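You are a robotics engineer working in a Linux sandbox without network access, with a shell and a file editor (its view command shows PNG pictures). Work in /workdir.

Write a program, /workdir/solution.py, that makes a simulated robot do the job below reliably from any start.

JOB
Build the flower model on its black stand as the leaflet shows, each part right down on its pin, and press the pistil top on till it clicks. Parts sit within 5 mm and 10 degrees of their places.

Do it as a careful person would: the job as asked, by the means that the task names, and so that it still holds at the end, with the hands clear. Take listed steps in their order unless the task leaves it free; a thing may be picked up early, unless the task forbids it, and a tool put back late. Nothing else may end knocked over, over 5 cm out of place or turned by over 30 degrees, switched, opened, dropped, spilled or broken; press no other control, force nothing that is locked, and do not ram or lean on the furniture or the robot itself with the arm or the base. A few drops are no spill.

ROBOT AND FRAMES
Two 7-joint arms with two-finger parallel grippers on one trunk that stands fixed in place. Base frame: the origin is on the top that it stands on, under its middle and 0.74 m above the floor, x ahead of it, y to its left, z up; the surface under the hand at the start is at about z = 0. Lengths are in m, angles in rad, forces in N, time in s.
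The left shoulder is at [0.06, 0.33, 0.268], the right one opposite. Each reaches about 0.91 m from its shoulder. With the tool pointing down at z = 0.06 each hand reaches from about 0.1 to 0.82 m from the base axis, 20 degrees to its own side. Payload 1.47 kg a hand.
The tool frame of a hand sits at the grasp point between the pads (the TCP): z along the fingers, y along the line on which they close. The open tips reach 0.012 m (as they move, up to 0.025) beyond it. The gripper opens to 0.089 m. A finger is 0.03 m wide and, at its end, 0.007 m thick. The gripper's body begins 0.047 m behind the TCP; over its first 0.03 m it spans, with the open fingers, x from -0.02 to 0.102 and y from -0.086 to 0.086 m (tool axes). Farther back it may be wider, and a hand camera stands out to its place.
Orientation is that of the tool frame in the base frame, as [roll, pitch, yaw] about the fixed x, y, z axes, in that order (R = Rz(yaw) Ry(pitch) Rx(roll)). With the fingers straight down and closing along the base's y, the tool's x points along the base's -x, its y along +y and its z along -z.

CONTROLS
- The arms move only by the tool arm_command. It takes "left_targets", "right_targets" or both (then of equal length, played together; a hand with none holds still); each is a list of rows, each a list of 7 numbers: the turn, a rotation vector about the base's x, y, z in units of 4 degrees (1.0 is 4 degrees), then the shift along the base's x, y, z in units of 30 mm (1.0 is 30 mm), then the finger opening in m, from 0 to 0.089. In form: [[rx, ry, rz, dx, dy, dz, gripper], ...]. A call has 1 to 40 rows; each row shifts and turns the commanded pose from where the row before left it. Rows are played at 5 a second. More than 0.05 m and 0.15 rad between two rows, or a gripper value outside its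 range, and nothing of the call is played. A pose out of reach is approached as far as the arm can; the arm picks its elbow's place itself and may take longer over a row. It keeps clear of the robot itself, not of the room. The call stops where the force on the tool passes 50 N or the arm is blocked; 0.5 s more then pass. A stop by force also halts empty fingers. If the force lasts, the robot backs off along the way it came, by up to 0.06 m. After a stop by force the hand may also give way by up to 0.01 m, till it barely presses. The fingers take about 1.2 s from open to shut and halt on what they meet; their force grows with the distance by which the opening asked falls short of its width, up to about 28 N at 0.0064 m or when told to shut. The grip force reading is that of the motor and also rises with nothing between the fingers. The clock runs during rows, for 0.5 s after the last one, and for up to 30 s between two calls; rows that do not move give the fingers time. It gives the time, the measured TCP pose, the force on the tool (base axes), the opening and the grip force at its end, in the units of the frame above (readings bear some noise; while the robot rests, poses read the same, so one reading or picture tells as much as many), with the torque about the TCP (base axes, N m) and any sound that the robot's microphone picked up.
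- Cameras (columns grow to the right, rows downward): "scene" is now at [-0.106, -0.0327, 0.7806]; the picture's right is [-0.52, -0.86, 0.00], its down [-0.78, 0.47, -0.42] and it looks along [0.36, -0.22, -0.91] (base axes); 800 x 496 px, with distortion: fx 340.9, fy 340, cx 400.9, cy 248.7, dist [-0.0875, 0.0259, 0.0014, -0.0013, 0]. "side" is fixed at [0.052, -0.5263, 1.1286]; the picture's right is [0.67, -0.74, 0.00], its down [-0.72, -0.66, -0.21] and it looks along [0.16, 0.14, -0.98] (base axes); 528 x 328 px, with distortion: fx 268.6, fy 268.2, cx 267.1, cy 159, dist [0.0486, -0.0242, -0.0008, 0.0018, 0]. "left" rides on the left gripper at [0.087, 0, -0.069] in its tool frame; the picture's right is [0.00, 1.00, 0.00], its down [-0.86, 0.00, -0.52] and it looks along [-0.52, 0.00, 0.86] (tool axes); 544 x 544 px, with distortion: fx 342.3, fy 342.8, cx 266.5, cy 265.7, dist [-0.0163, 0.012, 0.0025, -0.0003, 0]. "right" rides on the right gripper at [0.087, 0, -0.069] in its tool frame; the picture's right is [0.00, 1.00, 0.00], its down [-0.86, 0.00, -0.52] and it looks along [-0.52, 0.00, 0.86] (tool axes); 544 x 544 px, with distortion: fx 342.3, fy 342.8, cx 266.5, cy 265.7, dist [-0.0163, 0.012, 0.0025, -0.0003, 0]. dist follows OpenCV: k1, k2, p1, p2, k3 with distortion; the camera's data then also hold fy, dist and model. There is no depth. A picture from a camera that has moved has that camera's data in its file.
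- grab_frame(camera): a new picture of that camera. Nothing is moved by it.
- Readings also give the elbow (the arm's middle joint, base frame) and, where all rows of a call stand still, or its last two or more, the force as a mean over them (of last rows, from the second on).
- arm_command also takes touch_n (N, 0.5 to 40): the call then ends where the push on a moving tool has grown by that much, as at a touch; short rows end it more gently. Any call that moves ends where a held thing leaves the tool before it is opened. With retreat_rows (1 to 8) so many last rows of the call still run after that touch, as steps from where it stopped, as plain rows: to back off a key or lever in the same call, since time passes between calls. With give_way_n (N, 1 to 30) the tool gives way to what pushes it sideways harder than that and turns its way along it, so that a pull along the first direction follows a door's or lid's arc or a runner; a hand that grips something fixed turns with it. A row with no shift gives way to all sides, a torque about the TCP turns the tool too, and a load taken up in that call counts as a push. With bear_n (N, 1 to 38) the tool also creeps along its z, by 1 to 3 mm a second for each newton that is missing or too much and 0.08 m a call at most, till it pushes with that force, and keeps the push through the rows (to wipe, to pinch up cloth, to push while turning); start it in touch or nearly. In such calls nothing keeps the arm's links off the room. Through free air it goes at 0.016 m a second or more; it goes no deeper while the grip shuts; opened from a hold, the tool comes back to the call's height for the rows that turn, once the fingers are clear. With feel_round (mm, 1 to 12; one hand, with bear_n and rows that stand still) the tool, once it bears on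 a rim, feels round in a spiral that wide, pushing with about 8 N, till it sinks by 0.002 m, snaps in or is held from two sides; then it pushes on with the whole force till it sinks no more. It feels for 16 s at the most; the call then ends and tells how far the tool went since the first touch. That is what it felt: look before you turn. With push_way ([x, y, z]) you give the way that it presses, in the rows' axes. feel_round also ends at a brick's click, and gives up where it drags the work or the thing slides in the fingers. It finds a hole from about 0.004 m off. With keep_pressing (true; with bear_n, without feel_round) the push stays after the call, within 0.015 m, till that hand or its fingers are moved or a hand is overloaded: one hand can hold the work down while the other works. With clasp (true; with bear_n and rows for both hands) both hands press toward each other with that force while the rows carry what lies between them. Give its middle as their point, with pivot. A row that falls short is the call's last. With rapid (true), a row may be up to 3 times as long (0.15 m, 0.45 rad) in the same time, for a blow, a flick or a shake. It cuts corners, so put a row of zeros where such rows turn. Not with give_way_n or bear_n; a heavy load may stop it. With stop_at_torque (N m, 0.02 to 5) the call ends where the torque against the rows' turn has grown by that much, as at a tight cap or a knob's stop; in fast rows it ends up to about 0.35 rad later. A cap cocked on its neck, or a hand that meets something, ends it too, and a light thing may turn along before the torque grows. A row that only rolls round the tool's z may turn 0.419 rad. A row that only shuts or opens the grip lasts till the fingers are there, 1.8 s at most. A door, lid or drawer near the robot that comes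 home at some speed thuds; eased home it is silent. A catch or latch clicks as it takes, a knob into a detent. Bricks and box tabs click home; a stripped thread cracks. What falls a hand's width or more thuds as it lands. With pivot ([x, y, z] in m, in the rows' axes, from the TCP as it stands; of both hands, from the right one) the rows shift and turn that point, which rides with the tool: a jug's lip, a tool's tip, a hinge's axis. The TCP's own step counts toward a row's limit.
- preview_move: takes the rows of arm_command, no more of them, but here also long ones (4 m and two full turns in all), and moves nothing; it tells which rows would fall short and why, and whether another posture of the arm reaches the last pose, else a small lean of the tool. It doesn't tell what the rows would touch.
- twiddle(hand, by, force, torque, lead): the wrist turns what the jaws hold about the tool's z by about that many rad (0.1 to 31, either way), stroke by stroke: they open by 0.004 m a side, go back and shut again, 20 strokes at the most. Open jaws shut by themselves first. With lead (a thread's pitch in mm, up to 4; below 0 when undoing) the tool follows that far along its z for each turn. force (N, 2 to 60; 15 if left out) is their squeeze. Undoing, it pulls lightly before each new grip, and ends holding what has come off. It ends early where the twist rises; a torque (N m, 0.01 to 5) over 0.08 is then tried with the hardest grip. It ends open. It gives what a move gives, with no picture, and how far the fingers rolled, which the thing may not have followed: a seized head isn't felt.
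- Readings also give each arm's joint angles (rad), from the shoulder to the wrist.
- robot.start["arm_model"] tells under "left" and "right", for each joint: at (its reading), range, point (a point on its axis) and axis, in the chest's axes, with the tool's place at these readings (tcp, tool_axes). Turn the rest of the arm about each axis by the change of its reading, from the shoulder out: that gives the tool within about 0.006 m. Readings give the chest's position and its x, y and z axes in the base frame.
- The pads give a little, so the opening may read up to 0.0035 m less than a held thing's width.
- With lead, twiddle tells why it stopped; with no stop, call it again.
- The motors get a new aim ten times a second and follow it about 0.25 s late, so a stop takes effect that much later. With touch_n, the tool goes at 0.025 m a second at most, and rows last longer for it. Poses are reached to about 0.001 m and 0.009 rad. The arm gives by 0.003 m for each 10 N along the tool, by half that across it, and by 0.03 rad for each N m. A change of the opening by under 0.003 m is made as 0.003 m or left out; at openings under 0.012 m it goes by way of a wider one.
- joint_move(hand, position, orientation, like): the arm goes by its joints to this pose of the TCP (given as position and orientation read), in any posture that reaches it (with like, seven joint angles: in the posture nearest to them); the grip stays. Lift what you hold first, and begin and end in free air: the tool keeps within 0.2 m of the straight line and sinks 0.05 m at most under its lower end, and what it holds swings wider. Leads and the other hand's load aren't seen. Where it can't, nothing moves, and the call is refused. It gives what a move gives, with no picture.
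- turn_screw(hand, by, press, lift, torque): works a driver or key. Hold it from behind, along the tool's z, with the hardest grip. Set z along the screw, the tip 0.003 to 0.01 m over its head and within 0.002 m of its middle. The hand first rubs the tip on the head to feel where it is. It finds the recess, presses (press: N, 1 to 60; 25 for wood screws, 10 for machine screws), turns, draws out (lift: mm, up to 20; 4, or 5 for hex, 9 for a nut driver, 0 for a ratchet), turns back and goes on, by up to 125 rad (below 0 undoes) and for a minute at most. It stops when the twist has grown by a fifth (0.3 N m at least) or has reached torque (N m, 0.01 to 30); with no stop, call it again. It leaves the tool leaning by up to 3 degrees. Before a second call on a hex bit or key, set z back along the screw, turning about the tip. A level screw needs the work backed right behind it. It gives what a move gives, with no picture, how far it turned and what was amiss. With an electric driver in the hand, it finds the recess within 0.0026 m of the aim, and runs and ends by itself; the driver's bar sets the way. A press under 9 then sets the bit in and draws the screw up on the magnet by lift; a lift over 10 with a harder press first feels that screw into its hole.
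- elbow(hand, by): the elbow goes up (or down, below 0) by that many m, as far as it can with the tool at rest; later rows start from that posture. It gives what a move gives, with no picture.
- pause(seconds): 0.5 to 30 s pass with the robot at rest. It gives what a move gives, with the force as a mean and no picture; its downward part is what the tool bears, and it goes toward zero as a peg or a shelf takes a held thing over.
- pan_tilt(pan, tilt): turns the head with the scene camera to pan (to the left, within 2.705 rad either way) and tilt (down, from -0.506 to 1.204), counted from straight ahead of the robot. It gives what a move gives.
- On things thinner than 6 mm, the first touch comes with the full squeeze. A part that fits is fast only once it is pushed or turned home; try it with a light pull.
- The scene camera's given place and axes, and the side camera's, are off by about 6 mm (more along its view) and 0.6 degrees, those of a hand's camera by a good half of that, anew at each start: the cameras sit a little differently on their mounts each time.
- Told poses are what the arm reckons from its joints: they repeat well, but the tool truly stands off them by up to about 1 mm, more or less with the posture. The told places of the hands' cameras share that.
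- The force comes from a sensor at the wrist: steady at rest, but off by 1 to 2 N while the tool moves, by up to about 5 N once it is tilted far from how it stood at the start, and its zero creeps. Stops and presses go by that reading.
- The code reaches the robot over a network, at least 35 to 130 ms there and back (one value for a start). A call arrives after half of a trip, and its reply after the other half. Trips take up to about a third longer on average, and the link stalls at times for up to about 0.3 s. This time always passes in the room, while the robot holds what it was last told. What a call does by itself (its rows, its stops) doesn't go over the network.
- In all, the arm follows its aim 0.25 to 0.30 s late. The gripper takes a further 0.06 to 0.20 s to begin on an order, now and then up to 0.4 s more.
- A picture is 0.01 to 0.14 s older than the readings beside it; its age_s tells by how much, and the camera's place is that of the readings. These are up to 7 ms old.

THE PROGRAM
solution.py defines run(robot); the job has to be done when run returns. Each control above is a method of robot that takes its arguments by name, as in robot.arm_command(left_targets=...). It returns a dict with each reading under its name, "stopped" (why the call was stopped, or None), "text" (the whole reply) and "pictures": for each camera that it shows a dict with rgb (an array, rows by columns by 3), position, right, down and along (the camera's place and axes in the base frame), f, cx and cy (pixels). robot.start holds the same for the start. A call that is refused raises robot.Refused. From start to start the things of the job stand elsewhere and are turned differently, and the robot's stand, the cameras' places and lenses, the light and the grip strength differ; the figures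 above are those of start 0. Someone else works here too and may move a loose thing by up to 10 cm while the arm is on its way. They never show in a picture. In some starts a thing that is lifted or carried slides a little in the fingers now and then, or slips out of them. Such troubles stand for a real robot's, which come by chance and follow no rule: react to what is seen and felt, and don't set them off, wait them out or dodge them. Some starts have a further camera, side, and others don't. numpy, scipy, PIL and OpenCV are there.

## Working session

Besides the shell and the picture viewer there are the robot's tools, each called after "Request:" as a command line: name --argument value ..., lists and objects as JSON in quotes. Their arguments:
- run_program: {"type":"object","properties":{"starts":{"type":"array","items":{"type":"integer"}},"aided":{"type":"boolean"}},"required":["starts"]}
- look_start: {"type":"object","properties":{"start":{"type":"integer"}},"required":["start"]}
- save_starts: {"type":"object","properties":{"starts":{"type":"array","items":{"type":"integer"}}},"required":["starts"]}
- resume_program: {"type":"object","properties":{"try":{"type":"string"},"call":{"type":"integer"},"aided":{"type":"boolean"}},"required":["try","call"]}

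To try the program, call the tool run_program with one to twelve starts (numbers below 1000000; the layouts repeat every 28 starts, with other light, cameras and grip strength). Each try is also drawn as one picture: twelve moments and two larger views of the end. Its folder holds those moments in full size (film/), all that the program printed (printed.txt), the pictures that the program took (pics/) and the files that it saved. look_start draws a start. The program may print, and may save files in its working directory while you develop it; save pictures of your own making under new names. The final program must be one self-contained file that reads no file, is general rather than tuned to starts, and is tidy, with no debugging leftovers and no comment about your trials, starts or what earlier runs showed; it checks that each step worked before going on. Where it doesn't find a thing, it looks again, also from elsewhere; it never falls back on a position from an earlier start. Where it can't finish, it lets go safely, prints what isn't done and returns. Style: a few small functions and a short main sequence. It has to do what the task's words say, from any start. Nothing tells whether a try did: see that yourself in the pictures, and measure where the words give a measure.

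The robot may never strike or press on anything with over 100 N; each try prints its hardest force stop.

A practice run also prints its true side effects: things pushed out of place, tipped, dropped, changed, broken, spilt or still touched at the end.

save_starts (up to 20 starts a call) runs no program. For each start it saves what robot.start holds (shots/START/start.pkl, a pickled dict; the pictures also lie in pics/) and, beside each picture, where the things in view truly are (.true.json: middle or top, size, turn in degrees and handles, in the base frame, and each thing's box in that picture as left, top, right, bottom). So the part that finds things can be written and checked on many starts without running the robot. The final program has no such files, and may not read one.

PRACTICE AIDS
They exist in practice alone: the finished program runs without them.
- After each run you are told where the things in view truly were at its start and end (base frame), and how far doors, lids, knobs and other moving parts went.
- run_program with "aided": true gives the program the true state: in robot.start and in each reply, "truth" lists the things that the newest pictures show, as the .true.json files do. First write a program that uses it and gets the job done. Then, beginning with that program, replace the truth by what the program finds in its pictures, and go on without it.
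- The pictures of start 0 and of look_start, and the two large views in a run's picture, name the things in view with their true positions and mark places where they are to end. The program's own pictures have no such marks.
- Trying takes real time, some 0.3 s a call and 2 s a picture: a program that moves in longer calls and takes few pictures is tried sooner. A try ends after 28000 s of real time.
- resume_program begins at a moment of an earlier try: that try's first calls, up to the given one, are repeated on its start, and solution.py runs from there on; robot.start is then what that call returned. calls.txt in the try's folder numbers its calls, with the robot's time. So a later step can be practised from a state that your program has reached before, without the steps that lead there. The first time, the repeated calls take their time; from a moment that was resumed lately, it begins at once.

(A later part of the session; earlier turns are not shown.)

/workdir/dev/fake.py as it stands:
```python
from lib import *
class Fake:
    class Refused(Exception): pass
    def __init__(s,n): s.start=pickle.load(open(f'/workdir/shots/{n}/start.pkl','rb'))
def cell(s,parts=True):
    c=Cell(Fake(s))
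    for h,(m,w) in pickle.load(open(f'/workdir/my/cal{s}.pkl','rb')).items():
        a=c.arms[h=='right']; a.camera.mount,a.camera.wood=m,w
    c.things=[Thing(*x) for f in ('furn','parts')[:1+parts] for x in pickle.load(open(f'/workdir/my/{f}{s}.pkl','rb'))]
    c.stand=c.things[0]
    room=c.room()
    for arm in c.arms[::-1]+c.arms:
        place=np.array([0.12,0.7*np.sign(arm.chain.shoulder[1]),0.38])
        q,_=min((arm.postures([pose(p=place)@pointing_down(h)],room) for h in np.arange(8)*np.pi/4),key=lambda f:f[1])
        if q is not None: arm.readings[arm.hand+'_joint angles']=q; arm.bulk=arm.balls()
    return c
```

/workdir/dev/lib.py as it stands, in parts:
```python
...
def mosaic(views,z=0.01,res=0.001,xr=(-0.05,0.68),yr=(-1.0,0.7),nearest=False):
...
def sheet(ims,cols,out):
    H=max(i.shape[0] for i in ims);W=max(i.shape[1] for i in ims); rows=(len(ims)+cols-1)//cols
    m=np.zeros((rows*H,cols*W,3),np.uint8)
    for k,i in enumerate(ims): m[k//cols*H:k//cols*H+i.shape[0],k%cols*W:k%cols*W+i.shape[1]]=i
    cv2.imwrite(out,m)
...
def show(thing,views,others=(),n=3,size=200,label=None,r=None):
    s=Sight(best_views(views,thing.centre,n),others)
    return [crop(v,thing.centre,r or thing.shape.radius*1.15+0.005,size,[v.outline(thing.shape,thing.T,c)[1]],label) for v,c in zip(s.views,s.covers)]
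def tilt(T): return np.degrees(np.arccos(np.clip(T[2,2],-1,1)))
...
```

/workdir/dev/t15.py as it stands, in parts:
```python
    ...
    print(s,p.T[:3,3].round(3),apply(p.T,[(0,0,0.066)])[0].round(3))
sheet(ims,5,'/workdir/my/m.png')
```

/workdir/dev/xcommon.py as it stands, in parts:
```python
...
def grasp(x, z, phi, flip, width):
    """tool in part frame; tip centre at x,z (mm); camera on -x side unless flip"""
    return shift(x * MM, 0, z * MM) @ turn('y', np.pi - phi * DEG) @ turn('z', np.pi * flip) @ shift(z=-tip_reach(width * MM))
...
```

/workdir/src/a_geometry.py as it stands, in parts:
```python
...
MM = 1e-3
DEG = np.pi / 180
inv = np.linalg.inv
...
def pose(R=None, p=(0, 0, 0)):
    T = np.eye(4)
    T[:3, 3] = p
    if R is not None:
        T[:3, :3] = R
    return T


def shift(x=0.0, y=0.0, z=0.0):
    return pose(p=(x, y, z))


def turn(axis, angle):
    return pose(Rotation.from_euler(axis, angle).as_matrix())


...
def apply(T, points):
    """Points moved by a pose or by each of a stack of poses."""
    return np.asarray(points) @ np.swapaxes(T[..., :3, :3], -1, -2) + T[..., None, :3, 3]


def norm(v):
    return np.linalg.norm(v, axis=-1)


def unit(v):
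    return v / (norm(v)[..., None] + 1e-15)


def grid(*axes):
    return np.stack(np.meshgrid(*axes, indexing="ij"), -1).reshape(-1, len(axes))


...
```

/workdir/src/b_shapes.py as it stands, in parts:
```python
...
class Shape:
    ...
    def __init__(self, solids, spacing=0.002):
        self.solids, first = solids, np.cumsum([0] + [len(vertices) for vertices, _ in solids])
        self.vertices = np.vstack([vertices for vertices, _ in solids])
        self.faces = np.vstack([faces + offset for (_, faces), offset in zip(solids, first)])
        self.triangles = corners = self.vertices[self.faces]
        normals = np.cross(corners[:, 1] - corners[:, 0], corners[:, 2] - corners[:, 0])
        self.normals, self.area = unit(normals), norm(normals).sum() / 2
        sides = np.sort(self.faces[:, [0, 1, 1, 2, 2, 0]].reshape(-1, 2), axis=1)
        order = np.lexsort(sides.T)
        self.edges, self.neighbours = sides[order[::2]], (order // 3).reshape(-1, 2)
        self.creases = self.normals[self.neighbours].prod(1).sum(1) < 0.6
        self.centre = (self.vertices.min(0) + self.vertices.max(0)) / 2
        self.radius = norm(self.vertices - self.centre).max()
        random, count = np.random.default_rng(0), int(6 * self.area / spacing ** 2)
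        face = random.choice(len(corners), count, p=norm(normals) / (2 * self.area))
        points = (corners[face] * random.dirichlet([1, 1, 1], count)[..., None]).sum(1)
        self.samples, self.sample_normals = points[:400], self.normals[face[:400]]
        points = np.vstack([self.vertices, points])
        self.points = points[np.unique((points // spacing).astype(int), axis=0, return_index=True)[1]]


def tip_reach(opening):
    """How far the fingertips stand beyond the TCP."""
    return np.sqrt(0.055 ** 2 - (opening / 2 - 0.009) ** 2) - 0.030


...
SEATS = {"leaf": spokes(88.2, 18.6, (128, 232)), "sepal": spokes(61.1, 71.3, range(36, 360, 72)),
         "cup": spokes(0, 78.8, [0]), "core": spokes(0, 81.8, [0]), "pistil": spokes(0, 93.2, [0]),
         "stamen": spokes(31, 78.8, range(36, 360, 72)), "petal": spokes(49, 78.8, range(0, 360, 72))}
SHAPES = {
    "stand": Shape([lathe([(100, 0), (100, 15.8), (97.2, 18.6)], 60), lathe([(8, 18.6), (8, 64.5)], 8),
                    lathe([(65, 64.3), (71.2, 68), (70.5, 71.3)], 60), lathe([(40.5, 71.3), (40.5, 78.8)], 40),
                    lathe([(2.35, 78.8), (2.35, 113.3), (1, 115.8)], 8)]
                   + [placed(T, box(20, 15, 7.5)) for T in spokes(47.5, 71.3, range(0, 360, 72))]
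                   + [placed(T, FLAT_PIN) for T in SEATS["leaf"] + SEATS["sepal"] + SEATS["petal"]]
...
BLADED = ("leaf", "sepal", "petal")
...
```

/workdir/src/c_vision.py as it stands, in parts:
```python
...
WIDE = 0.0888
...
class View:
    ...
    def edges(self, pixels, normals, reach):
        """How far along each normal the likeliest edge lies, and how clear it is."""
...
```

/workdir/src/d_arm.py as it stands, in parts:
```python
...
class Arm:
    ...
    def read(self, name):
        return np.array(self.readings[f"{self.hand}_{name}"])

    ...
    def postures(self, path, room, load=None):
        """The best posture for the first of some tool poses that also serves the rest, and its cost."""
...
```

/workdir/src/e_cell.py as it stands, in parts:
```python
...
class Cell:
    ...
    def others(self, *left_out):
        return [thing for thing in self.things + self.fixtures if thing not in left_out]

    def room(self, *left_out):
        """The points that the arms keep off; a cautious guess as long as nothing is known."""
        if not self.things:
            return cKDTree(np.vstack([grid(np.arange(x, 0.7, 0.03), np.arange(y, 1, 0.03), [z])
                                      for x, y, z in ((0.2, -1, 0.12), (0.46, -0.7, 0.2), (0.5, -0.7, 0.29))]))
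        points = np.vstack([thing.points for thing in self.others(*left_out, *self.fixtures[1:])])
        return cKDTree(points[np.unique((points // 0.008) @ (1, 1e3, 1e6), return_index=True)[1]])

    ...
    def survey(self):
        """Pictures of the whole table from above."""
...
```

```bash
cd /workdir && python - <<'E'
p='/workdir/src/b_shapes.py'; s=open(p).read()
s=s.replace('''        points = np.vstack([self.vertices, points])
''','''        rims = [np.linspace(a, b, int(2 * norm(b - a) / spacing)) for a, b in self.vertices[self.edges[self.creases]]]
        points = np.vstack([self.vertices, *rims, points])
''')
open(p,'w').write(s)
E
cat > src/f_grasp.py <<'E'


# ---------------------------------------------------------------- grasps

ACROSS, ALONG = pose(), turn("z", np.pi / 2)
PINCHES = {  # a point between the pads, the width there (mm), the closing line's turn from the part's y, a cost
    "leaf": [((45, 0, 36), 45, ACROSS, 0), ((-1, 0, 18), 12.3, ACROSS, 0.2), ((0, 0, 6), 15.4, ALONG, 0.8)],
    "sepal": [((-1, 0, 18), 12.3, ACROSS, 0), ((26, 0, 31), 25, ACROSS, 0.3), ((28, 0, 17.5), 72, ALONG, 0.8),
              ((0, 0, 6), 15.5, ALONG, 0.8)],
    "petal": [((57, 0, 42), 78.5, turn("z", yaw * DEG), abs(yaw) / 80) for yaw in (0, -18, 18, -32, 32)]
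    + [((-1, 0, 20), 12.5, ACROSS, 0.4)],
    "cup": [((0, 0, 14), 33, ACROSS, 0)],
    "core": [((0, 0, 21), 19.8, ACROSS, 0), ((0, 0, 12), 19.8, ACROSS, 0)],
    "pistil": [((0, 0, 66), 19, ACROSS, 0), ((0, 0, 1), 33, ACROSS, 1)],
    "stamen": [((0, 0, 57), 14.8, ACROSS, 0), ((0, 0, 9), 11.8, ACROSS, 1)]}
OFFSETS = grid(np.arange(-12, 13, 3), [0], [4, 6.5, 9, 12]) * MM
GAPS, GAP_COSTS = np.array([1, 2, 3, 5]) * MM, np.array([np.inf, 1.5, 0.6, 0.2, 0])
LOOSE, SNUG = 0.011, 0.0055
BACK, LIFT = 0.045, 0.045


def hand_boxes(opening):
    """Boxes (low corner, high corner) that cover the hand's half at y > 0."""
    y, z = opening / 2 / MM, tip_reach(opening) / MM
    return MM * np.array([
        (-15, y, z - 41, 15, y + 7, z), (-9, y + 7, z - 45, 9, y + 14.5, z - 6),
        (-17, y + 1, z - 60, 17, y + 31, z - 37), (-11, 0, -90, 11, 60 + 0.63 * y, z - 57),
        (-26, 0, -100, 34, 57, -43), (-44, 0, -260, 44, 55, -100), (-60, 0, -128, 0, 21, -82),
        (70, 0, -105, 119, 20, -56), (30, 0, -140, 95, 20, -82)]).reshape(-1, 2, 3)


@cache
def hand_skin(width, opening):
    """Points on all that the hand sweeps as it comes in at one opening and closes to a width."""
    both, points = np.array([hand_boxes(width), hand_boxes(opening)]), []
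    for low, high, step in zip(both[:, :, 0].min(0), both[:, :, 1].max(0), (3, 4, 7, 7, 9, 12, 9, 9, 12)):
        low = low - (0, 0, BACK)
        inside = grid(*[np.linspace(a, b, 2 + int((b - a) / MM / step)) for a, b in zip(low, high)])
        points.append(inside[((inside == low) | (inside == high)).any(1) & (inside[:, 2] > low[2])])
    points = np.vstack(points)
    return np.vstack([points, points * (1, -1, 1)]).astype(np.float32)


def gap_cost(boxes, points):
    """The cost of how near some points, in the tool's frame, come to the hand's boxes."""
    points = np.array([points[:, 0], np.abs(points[:, 1]), points[:, 2]], np.float32)
    boxes = boxes.astype(np.float32)[..., None]
    outside = np.maximum(np.maximum(boxes[:, 0] - points, points - boxes[:, 1]), 0)
    return GAP_COSTS[np.searchsorted(GAPS, np.sqrt(np.square(outside).sum(1).min()))]


class Grasp:
    """The tool's pose in a part's frame and the width that it holds."""

    def __init__(self, T, width, cost=0.0, plays=((SNUG, 0.0),)):
        self.T, self.width, self.cost, self.plays = T, width, cost, plays


def close_on(kind, tips, expected):
    """The grasp that fingertips at a pose in a part's frame close to, or None if it is unsound."""
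    points = SHAPES[kind].points
    x, y, z = apply(inv(tips), points).T
    inside = np.minimum(np.minimum(0.015 - np.abs(x), 0.036 + z), -z)
    between = inside > -0.0012
    low, high = y[between].min(initial=1), y[between].max(initial=-1)
    width = high - low
    if abs(width - expected) > 0.0015:
        return None
    sides = [between & (np.abs(y - end) < 0.0005) for end in (low, high)]
    margin = min(inside[side].max() for side in sides)
    skew = norm(np.c_[x, z][sides[0], None] - np.c_[x, z][sides[1]]).min() / width
    T = tips @ shift(0, (low + high) / 2, -tip_reach(width))
    points, sweep = apply(inv(T), points), [(0, 0, -BACK), (0, 0, 0)]
    if margin < 0.0028 or skew > 0.25 or np.isinf(gap_cost(hand_boxes(width)[1:], points)):
        return None
    plays = [(play, gap_cost(hand_boxes(min(width + play, WIDE)) + sweep, points)) for play in (LOOSE, SNUG)]
    return Grasp(T, width, 1.5 * max(0, 1 - margin / 0.011) ** 2, plays)


@cache
def grasp_options(kind):
    """Fingertip poses around a part's pinches, their costs, and a function that closes on one of them."""
    tips, costs, widths = [], [], []
    for (point, width, line, cost), lean, flip in product(PINCHES[kind], range(-96, 97, 12), (0, np.pi)):
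        base = pose(p=np.array(point) * MM) @ line @ turn("y", np.pi + lean * DEG) @ turn("z", flip)
        unseen = 0.25 * base[0, 0] * (kind in BLADED)
        tips += [base @ pose(p=offset) for offset in OFFSETS]
        costs += list(cost + unseen + 15 * np.abs(OFFSETS[:, 0]) + 25 * (0.012 - OFFSETS[:, 2]))
        widths += [width * MM] * len(OFFSETS)
    return np.array(tips), np.array(costs), cache(lambda i: close_on(kind, tips[i], widths[i]))


# ---------------------------------------------------------------- planning

RESTS = {  # roll and pitch in which a part lies steady on the table, and a cost
    "leaf": [(0, 18, 0), (46, 15, 2), (-46, 15, 2)], "sepal": [(0, 16, 0), (76, 0, 2), (-76, 0, 2)],
    "petal": [(0, 32, 0)], "pistil": [(0, 0, 0), (0, 96, 2)], "core": [(0, 0, 0), (0, 90, 2)],
    "cup": [(0, 0, 0)], "stamen": [(0, 92, 0)]}


def cheapest(entries, *stages):
    """Best-first search: each stage turns an item into further items at further costs."""
    order = count()
    heap = [(cost, next(order), 0, item) for cost, item in entries]
    heapify(heap)
    while heap:
        cost, _, stage, item = heappop(heap)
        if stage == len(stages):
            return item
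        for more, further in stages[stage](*item):
            if more < np.inf:
                heappush(heap, (cost + more, next(order), stage + 1, further))
    return None


def alike(kind, T):
    """The poses that a part's symmetry makes the same; for a lying one, those with y level."""
    if kind in BLADED:
        return [T]
    if abs(T[2, 2]) > 0.9:
        poses = [T @ turn("z", yaw * DEG) for yaw in range(0, 360, 15)]
    else:
        poses = [T @ turn("z", np.arctan2(T[2, 1], T[2, 0]) + yaw) for yaw in (0, np.pi)]
    if kind == "core":
        poses += [each @ shift(z=2 * SHAPES[kind].centre[2]) @ turn("y", np.pi) for each in poses]
    return poses


class Planner:
    """Finds how one part can be taken and put down among all else, which it knows as a height map."""

    def __init__(self, cell, part):
        self.cell, self.part, self.room = cell, part, cell.room(part)
        self.corner, self.size = np.float32([-0.3, -1.2]), (1100, 2200)
        points = np.vstack([thing.points for thing in cell.others(part)])
        heights = np.zeros(self.size, np.float32)
        np.maximum.at(heights.ravel(), self.cells(points), points[:, 2].astype(np.float32))
        brushes = [cv2.getStructuringElement(cv2.MORPH_ELLIPSE, (round(2 * gap / MM) + 1,) * 2) for gap in GAPS]
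        self.heights = [cv2.dilate(heights, brush).ravel() + gap for brush, gap in zip(brushes, GAPS.astype(np.float32))]

    def cells(self, points):
        i, j = np.clip((points[:, :2] - self.corner) * 1000 + 0.5, 0, np.array(self.size) - 1).astype(int).T
        return i * self.size[1] + j

    def hand_cost(self, T, grasp, play):
        """The cost of the tightest spot as the hand takes the part at T or lets it go there."""
        skin = hand_skin(round(grasp.width, 3), round(min(grasp.width + play, WIDE), 3))
        points = apply((T @ grasp.T).astype(np.float32), skin)
        cells = self.cells(points)
        return GAP_COSTS[sum((heights[cells] < points[:, 2]).all() for heights in self.heights)]

    def access(self, arm, T, grasp, laden):
        """The cost of reaching T from free air, the posture to start from, and the step between the two."""
        tool = T @ grasp.T
        load = apply(inv(grasp.T), self.part.shape.samples[:40]) if laden else None
        away = unit(min(((tool - thing.T)[:3, 3] * (1, 1, 0) for thing in self.cell.fixtures), key=norm))
        ends = [tool @ shift(z=-BACK), shift(z=LIFT) @ tool][::-1 if laden else 1]
        for extra, step in enumerate([(0, 0, 0.065), 0.06 * away + (0, 0, 0.05), 0.09 * away + (0, 0, 0.015)]):
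            out = pose(p=step)
            posture, cost = arm.postures([out @ ends[0], tool, out @ ends[1]], self.room, load)
            if posture is not None:
                return 0.6 * cost + 0.3 * extra, posture, out
        return np.inf, None, None

    def on_seat(self, seat):
        """The poses on a seat with their costs; the core may be let go higher and slide down its pin."""
        poses = alike(self.part.kind, self.cell.stand.T @ seat)[:24]
        return [(shift(z=z) @ T, 100 * z) for z in ((0, 0.004, 0.008) if self.part.kind == "core" else (0,)) for T in poses]

    def on_table(self, rests):
        """Poses on free spots of the table, from which the part can be taken anew, with their costs."""
        shape, spots = self.part.shape, grid(np.arange(0.1, 0.58, 0.02), np.arange(-0.85, 0.55, 0.02))
        free = cKDTree(self.room.data[:, :2]).query(spots)[0] - shape.radius
        near = norm(spots[:, None] - [thing.T[:2, 3] for thing in self.cell.fixtures]).min(1)
        costs = (norm(spots - self.cell.stand.T[:2, 3]) + 20 * np.maximum(0.06 - free, 0)
                 + 8 * np.maximum(0.24 - near, 0) + np.where(free > 0.015, 0, np.inf))
        poses = []
        for _ in range(6):
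            spot, cost = spots[costs.argmin()], costs.min()
            costs[norm(spots - spot) < 0.15] = np.inf
            for (roll, pitch, more), yaw, drop in product(rests, range(0, 360, 45), (0, 0.004)):
                R = turn("z", yaw * DEG) @ turn("y", pitch * DEG) @ turn("x", roll * DEG)
                centre, lowest = apply(R, [shape.centre])[0], apply(R, shape.vertices)[:, 2].min()
                poses.append((shift(*(spot - centre[:2]), drop - lowest) @ R, cost + more + 400 * drop))
        return poses

    def transfer(self, T, targets, suits=lambda T: True):
        """How to get the part from T to one of the targets: arm, grasp, play, the two poses; or None."""
        sources, ends = alike(self.part.kind, T), [T for T, _ in targets]
        tips, costs, closed = grasp_options(self.part.kind)
        taking, setting = lean_costs(sources, tips), lean_costs(ends, tips) + [cost for _, cost in targets]
        least, reach = setting.min(1), {}
        totals = taking + (costs + least)[:, None]

        def reach_cost(arm, i, T, laden):
            key = arm, i // len(OFFSETS), id(T), laden
            if key not in reach:
                reach[key] = self.access(arm, T, closed(i), laden)[0] - 1
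            return reach[key]

        @cache
        def free_ends(i):
            found = ((setting[i, m] + self.hand_cost(ends[m], closed(i), SNUG) - least[i], m)
                     for m in setting[i].argsort() if setting[i, m] < np.inf)
            return list(islice((each for each in found if each[0] < np.inf), 24))

        def takes(i, k):
            if closed(i) is None:
                return []
            cost, play = min((cost + self.hand_cost(sources[k], closed(i), play), play) for play, cost in closed(i).plays)
            return [(closed(i).cost + cost - 0.7, (i, k, play))]

        def comes(i, k, play):
            return [(reach_cost(arm, i, sources[k], False), (arm, i, k, play)) for arm in self.cell.arms if free_ends(i)]

        def sets(arm, i, k, play):
            return [(cost - 0.3, (arm, i, k, play, m)) for cost, m in free_ends(i)]

        def goes(arm, i, k, play, m):
            return [(reach_cost(arm, i, ends[m], True), (arm, closed(i), play, sources[k], m))]

        def holds(arm, grasp, play, source, m):
            sure = self.access(arm, source, grasp, False)[0] + self.access(arm, ends[m], grasp, True)[0] < np.inf
            return [(-9, (arm, grasp, play, source, ends[m]))] if sure and suitable(m) else []

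        suitable = cache(lambda m: suits(ends[m]))
        return cheapest([(totals[i, k], (i, k)) for i, k in np.argwhere(totals < np.inf)], takes, comes, sets, goes, holds)

    def detour(self, T, seat, rests):
        """A transfer to a spot of the table from which the part gets on toward its seat."""
        steadiest = RESTS[self.part.kind][:1]
        onward = len(rests) > 1

        def suits(T):
            return self.transfer(T, self.on_seat(seat)) or onward and self.detour(T, seat, steadiest)

        return self.transfer(T, self.on_table(rests), suits)


def lean_costs(poses, tips):
    """The cost of the hand's lean, for each fingertip pose on a part at each of its poses."""
    up = np.einsum("kj,ijl->lik", np.array(poses)[:, 2], tips)
    lowest = up[3] - 0.015 * np.abs(up[0]) - 0.012 * np.abs(up[1])
    return np.where((up[2] < 0.2) & (lowest > 0) & (np.abs(up[1]) < 0.85), 3.4 * (1 + up[2]), np.inf)
E
cat > dev/t13.py <<'E'
from fake import *
def desc(plan):
    arm,g,play,T,To=plan
    tip=g.T@shift(z=tip_reach(g.width))
    return f"{arm.hand[0]} w{g.width/MM:.0f}+{play/MM:.0f} tip{np.round(tip[:3,3]/MM).astype(int).tolist()} lean {180-tilt(T@g.T):.0f}/{180-tilt(To@g.T):.0f}"
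only=os.environ.get('ONLY','').split()
for s in map(int,sys.argv[1:]):
    c=cell(s); print('layout',s,flush=True); t0=time.time()
    for kind,seats in SEATS.items():
        left=[t for t in c.things if t.kind==kind]
        for seat in seats:
            if only and kind not in only: left.pop(0).T=c.stand.T@seat; continue
            for step in range(4):
                t=time.time(); plan=None
                for part in left:
                    P=Planner(c,part); plan=P.transfer(part.T,P.on_seat(seat))
                    if plan: break
                if plan:
                    if step or time.time()-t>3 or len(sys.argv)==2 or kind=='pistil': print(' ',kind,c.things.index(part),desc(plan),f'{time.time()-t:.1f}s',flush=True)
                    part.T=c.stand.T@seat; left.remove(part); break
                for part in left:
                    P=Planner(c,part); plan=P.detour(part.T,seat,RESTS[kind])
                    if plan: break
                if not plan: print('  FAIL',kind,[c.things.index(p) for p in left],f'{time.time()-t:.1f}s',flush=True); left[0].T=c.stand.T@seat; left.pop(0); break
                print('  DOWN',kind,c.things.index(part),desc(plan),plan[-1][:3,3].round(3),round(tilt(plan[-1])),f'{time.time()-t:.1f}s',flush=True); part.T=plan[-1]
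    print('  time',round(time.time()-t0))
E
cd dev && export OMP_NUM_THREADS=1 OPENBLAS_NUM_THREADS=1 && (timeout 280 python t13.py 0 1 2 3 4 5 6 > ../my/p0.txt 2>&1 & timeout 280 python t13.py 7 8 9 10 11 12 13 > ../my/p1.txt 2>&1; wait; cat ../my/p0.txt ../my/p1.txt)
```

```text
layout 0
  DOWN leaf 18 r w15+6 tip[0, -5, -6] lean 15/15 [ 0.52 -0.71  0.01] 48 6.3s
  DOWN leaf 18 r w12+6 tip[8, 0, 26] lean 56/42 [0.52 0.17 0.  ] 18 5.6s
  DOWN leaf 18 l w45+11 tip[50, 0, 25] lean 6/6 [0.52 0.17 0.  ] 18 5.7s
  DOWN leaf 18 l w45+11 tip[50, 0, 25] lean 6/6 [0.52 0.17 0.  ] 18 5.6s
  FAIL sepal [20] 2.2s
  cup 23 r w33+11 tip[2, 0, 9] lean 12/12 5.5s
  pistil 21 r w19+6 tip[3, 0, 54] lean 36/60 1.7s
  time 39
layout 1
  DOWN leaf 15 l w12+11 tip[-6, 0, 13] lean 45/6 [0.53 0.32 0.  ] 18 2.4s
  leaf 15 l w45+11 tip[50, 0, 29] lean 18/36 0.8s
  DOWN leaf 18 r w12+6 tip[-14, 0, 17] lean 54/30 [ 0.1  -0.63  0.  ] 18 1.1s
  leaf 18 r w45+11 tip[45, 0, 24] lean 18/0 0.1s
  FAIL sepal [21] 0.7s
  cup 23 r w33+11 tip[10, 0, 12] lean 12/12 4.5s
  DOWN pistil 22 r w33+11 tip[12, 0, 2] lean 2/0 [ 0.14 -0.57  0.02] 96 46.6s
  pistil 22 r w19+11 tip[-3, 0, 53] lean 48/48 0.1s
  FAIL petal [9] 6.9s
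  time 67
layout 2
  DOWN leaf 22 r w15+6 tip[0, 5, -6] lean 29/15 [ 0.52 -0.61  0.01] 48 3.7s
  DOWN leaf 22 r w12+6 tip[8, 0, 26] lean 56/42 [ 0.53 -0.56  0.  ] 18 1.9s
  leaf 22 r w45+11 tip[52, 0, 26] lean 18/36 0.6s
  FAIL sepal [17, 21] 3.4s
  FAIL sepal [21] 0.6s
  cup 23 r w33+11 tip[4, 0, 8] lean 24/24 6.8s
  pistil 16 r w19+11 tip[-1, 0, 56] lean 37/60 0.4s
  DOWN petal 6 r w13+11 tip[-1, 0, 5] lean 4/4 [0.48 0.2  0.01] 32 2.8s
  petal 6 l w79+11 tip[60, 0, 36] lean 8/24 0.2s
  time 29
layout 3
  DOWN leaf 20 l w12+11 tip[-14, 0, 17] lean 54/30 [ 0.6  -0.01  0.  ] 18 1.0s
  leaf 20 r w45+11 tip[45, 0, 24] lean 18/0 0.1s
  DOWN sepal 22 r w72+11 tip[28, 5, 29] lean 10/8 [ 0.11 -0.6   0.01] 76 7.1s
  sepal 22 r w72+11 tip[28, -8, 12] lean 64/12 1.5s
  FAIL sepal [18] 5.4s
  DOWN pistil 21 r w33+11 tip[12, 0, 2] lean 2/0 [ 0.16 -0.57  0.02] 96 3.9s
  pistil 21 r w19+11 tip[-3, 0, 53] lean 48/48 0.1s
  DOWN petal 8 r w79+11 tip[68, 0, 44] lean 10/16 [ 0.05 -0.57  0.01] 32 1.1s
  petal 8 r w79+11 tip[45, 0, 36] lean 32/0 0.2s
  time 27
layout 4
  DOWN leaf 21 r w15+6 tip[0, -5, -6] lean 17/15 [ 0.52 -0.43  0.01] 48 4.5s
  DOWN leaf 21 r w12+11 tip[8, 0, 26] lean 56/42 [ 0.53 -0.42  0.  ] 18 2.0s
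  leaf 21 r w45+11 tip[52, 0, 26] lean 18/36 0.7s
  cup 23 r w33+11 tip[-10, 0, 12] lean 12/12 5.4s
  pistil 22 r w19+11 tip[-5, 0, 53] lean 14/84 0.6s
  time 17
layout 5
  pistil 22 r w19+11 tip[3, 0, 54] lean 37/60 0.5s
  time 6
layout 6
  DOWN leaf 19 r w12+6 tip[-9, 0, 12] lean 45/6 [ 0.53 -0.04  0.  ] 18 0.9s
  leaf 19 r w45+11 tip[45, 0, 24] lean 18/0 0.1s
  FAIL core [24] 1.9s
  pistil 22 r w19+11 tip[3, 0, 78] lean 1/96 1.1s
  DOWN petal 5 r w79+11 tip[60, 0, 39] lean 10/16 [ 0.48 -0.09  0.01] 32 2.4s
  petal 5 r w79+11 tip[68, 0, 42] lean 4/36 0.5s
  time 16
layout 7
  cup 23 r w33+11 tip[1, 0, 10] lean 12/12 4.4s
  DOWN pistil 22 r w33+11 tip[12, 0, 2] lean 1/0 [ 0.14 -0.57  0.02] 96 5.2s
  pistil 22 r w19+11 tip[-3, 0, 53] lean 48/48 0.1s
  time 15
layout 8
  DOWN leaf 19 r w15+6 tip[0, -5, -6] lean 16/15 [ 0.1  -0.64  0.01] 48 2.2s
  DOWN leaf 19 r w12+11 tip[-14, 0, 17] lean 53/30 [ 0.18 -0.63  0.  ] 18 1.6s
  leaf 19 r w45+11 tip[45, 0, 24] lean 18/0 0.1s
  FAIL leaf [20] 1.0s
  cup 23 r w33+11 tip[-2, 0, 10] lean 24/24 3.5s
  pistil 22 r w19+11 tip[0, 0, 54] lean 2/0 0.2s
  DOWN petal 8 l w13+11 tip[-1, 0, 5] lean 2/4 [0.54 0.33 0.01] 32 1.5s
  petal 8 l w79+11 tip[45, 0, 36] lean 32/0 0.2s
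  time 15
layout 9
  FAIL leaf [16, 20] 2.7s
  FAIL leaf [20] 1.2s
  FAIL sepal [19] 0.6s
  FAIL core [24] 1.6s
  pistil 18 r w19+11 tip[5, 0, 54] lean 49/48 0.2s
  DOWN petal 5 r w13+11 tip[-1, 0, 5] lean 4/4 [ 0.05 -0.57  0.01] 32 2.4s
  petal 5 r w79+11 tip[45, 0, 36] lean 32/0 0.1s
  DOWN petal 9 r w13+11 tip[-7, 0, 6] lean 18/20 [ 0.05 -0.57  0.01] 32 1.7s
  petal 9 r w79+11 tip[45, 0, 36] lean 32/0 0.1s
  time 18
layout 10
  DOWN leaf 22 r w12+11 tip[-12, 0, 12] lean 43/6 [ 0.26 -0.53  0.  ] 18 0.8s
  leaf 22 r w45+11 tip[45, 0, 24] lean 18/0 0.1s
  cup 23 l w33+11 tip[-10, 0, 12] lean 12/12 3.4s
  pistil 21 r w19+11 tip[-3, 0, 53] lean 39/48 0.5s
  time 9
layout 11
  DOWN leaf 19 r w12+11 tip[-12, 0, 12] lean 44/6 [0.51 0.12 0.  ] 18 0.9s
  leaf 19 r w45+11 tip[45, 0, 24] lean 18/0 0.1s
  FAIL sepal [18] 9.6s
  cup 23 r w33+11 tip[-10, 0, 12] lean 12/12 4.5s
  pistil 22 r w19+11 tip[0, 0, 54] lean 1/0 0.2s
  time 23
layout 12
  DOWN leaf 20 r w12+6 tip[-5, 0, 12] lean 43/6 [ 0.36 -0.47  0.  ] 18 0.8s
  leaf 20 r w45+11 tip[45, 0, 24] lean 18/0 0.1s
  pistil 18 l w19+11 tip[-3, 0, 57] lean 14/84 0.9s
  DOWN petal 6 r w79+11 tip[62, 0, 42] lean 10/16 [ 0.27 -0.47  0.01] 32 2.6s
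  petal 6 r w79+11 tip[45, 0, 36] lean 32/0 0.2s
  time 14
layout 13
  core 24 l w20+11 tip[-5, 0, 33] lean 6/84 7.0s
  pistil 18 r w19+11 tip[1, 0, 49] lean 56/48 0.1s
  time 12
```

```bash
cd /workdir && cat > dev/t14.py <<'E'
from fake import *
from collections import Counter
ims=[]
for a in sys.argv[1:]:
    s,n=map(int,a.split(':')); c=cell(s); part=c.things[n]; kind=part.kind
    for t in c.things[5:]:
        if list(SEATS).index(t.kind)<list(SEATS).index(kind): t.T=c.stand.T@SEATS[t.kind][0]
    P=Planner(c,part); src=alike(kind,part.T); tips,costs,closed=grasp_options(kind)
    L=lean_costs(src,tips); C={}; reach={}
    for i,k in np.argwhere(np.isfinite(L)):
        g=closed(i)
        if not g: continue
        d=C.setdefault(round(g.width/MM),Counter()); d['sound']+=1
        if min(cc+P.hand_cost(src[k],g,pl) for pl,cc in g.plays)==np.inf: continue
        d['hand']+=1; key=(i//len(OFFSETS),k)
        if key not in reach: reach[key]=min(P.access(arm,src[k],g,False)[0] for arm in c.arms)
        if reach[key]<np.inf: d['reach']+=1; d['lean%d'%(round((180-tilt(g.T))/10)*10)]+=1
    print(a,kind,{w:dict(d) for w,d in C.items()})
    views,cams=survey(s); c=cell(s); ims+=show(c.things[n],views,[],1,300,a,0.13)
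sheet(ims,5,'/workdir/my/m.png')
E
cd dev; python t14.py 0:20 1:21 1:9 2:17 2:21 3:18 6:24 8:20 9:16 9:20 9:19 9:24 11:18 3:22 0:18
```

```text
0:20 sepal {12: {'sound': 338}, 25: {'sound': 1072}, 72: {'sound': 472}}
1:21 sepal {72: {'sound': 308}, 16: {'sound': 32}}
1:9 petal {79: {'sound': 1058}, 78: {'sound': 3003, 'hand': 140, 'reach': 140, 'lean40': 33, 'lean20': 29, 'lean10': 32, 'lean0': 24, 'lean60': 3, 'lean50': 19}, 77: {'sound': 4}, 13: {'sound': 240}, 12: {'sound': 14}}
2:17 sepal {12: {'sound': 344}, 25: {'sound': 1152}, 72: {'sound': 874}}
2:21 sepal {72: {'sound': 250}, 16: {'sound': 30, 'hand': 2}}
3:18 sepal {12: {'sound': 250, 'hand': 75}, 25: {'sound': 1042, 'hand': 176}, 72: {'sound': 216}}
6:24 core {20: {'sound': 1536, 'hand': 354, 'reach': 354, 'lean100': 120, 'lean80': 136, 'lean70': 54, 'lean60': 32, 'lean50': 12}}
8:20 leaf {45: {'sound': 510}, 12: {'sound': 160, 'hand': 7}, 15: {'sound': 2}}
9:16 leaf {45: {'sound': 908}, 12: {'sound': 164}}
9:20 leaf {45: {'sound': 538}, 12: {'sound': 122, 'hand': 8}}
9:19 sepal {72: {'sound': 226}, 16: {'sound': 10}}
9:24 core {20: {'sound': 1120}}
11:18 sepal {12: {'sound': 228, 'hand': 119}, 25: {'sound': 1054, 'hand': 556}, 72: {'sound': 280}}
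3:22 sepal {72: {'sound': 232, 'hand': 20, 'reach': 20, 'lean80': 8, 'lean70': 9, 'lean60': 1, 'lean50': 2}, 16: {'sound': 20}}
0:18 leaf {45: {'sound': 532}, 12: {'sound': 182}, 15: {'sound': 4, 'hand': 2, 'reach': 2, 'lean50': 2}}
```

View /workdir/my/m.png

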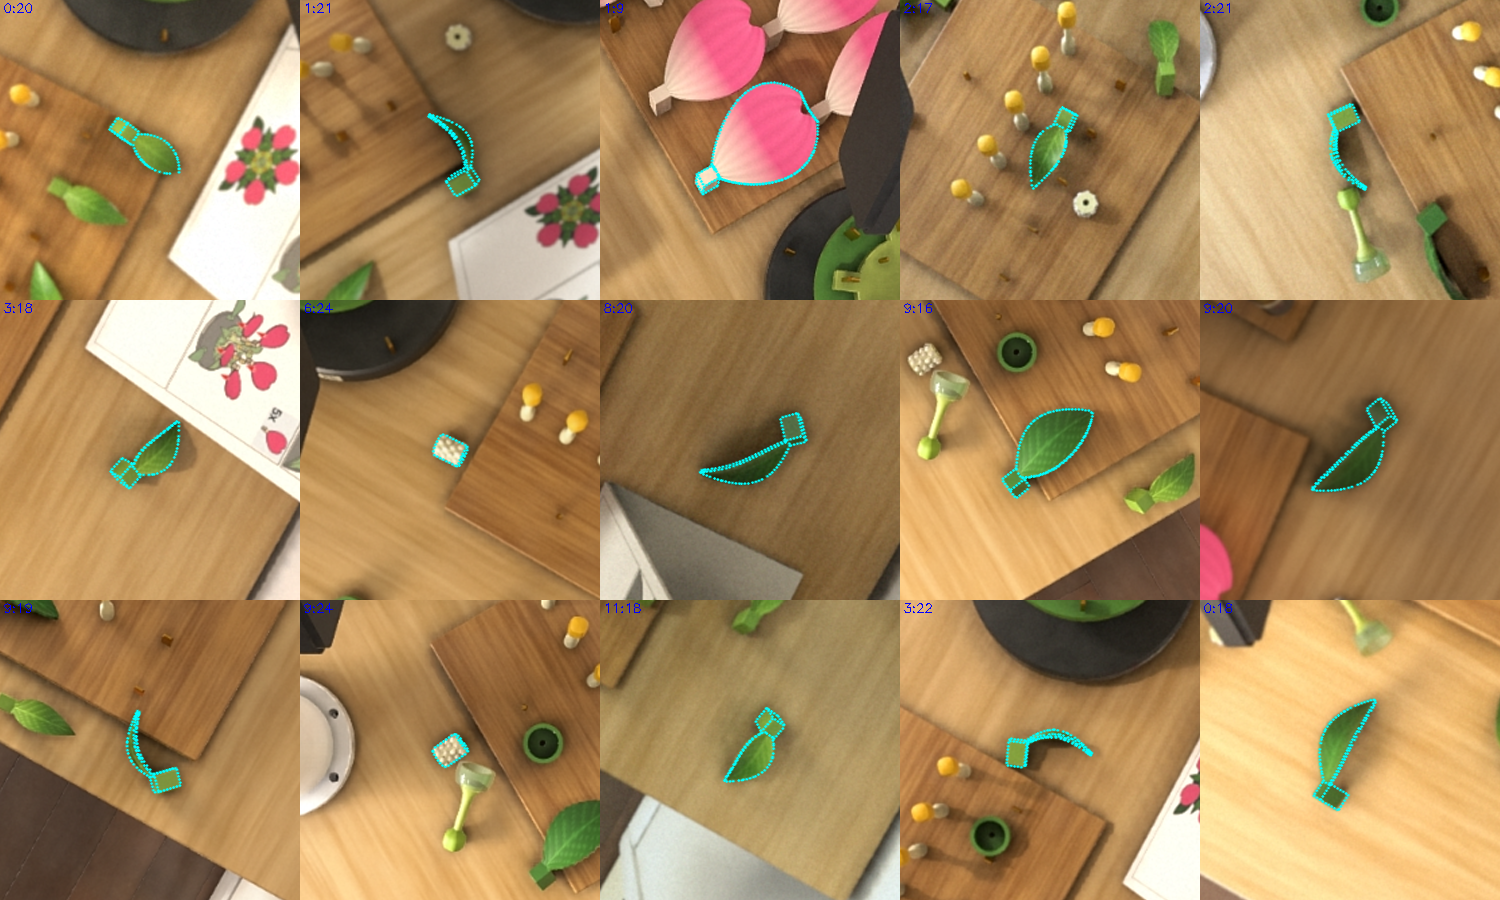

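```bash
cd /workdir
cd dev; python - <<'E'
from lib import *
ims=[]
for s in (11,3,8):
    views,cams=survey(s)
    m=mosaic(views,0.0,0.0025,(-0.1,0.85),(-1.1,0.9),True)
    for x in (0.6,0.64,0.7): cv2.line(m,(0,int((0.85-x)/0.0025)),(60,int((0.85-x)/0.0025)),(0,0,255),1); cv2.putText(m,str(x),(62,int((0.85-x)/0.0025)),0,0.4,(0,0,255))
    ims.append(m)
ims.append(cv2.imread('/workdir/shots/11/pics/000_scene.png')[:380])
sheet(ims,2,'/workdir/my/m.png')
E
```

```text
(no output)
```

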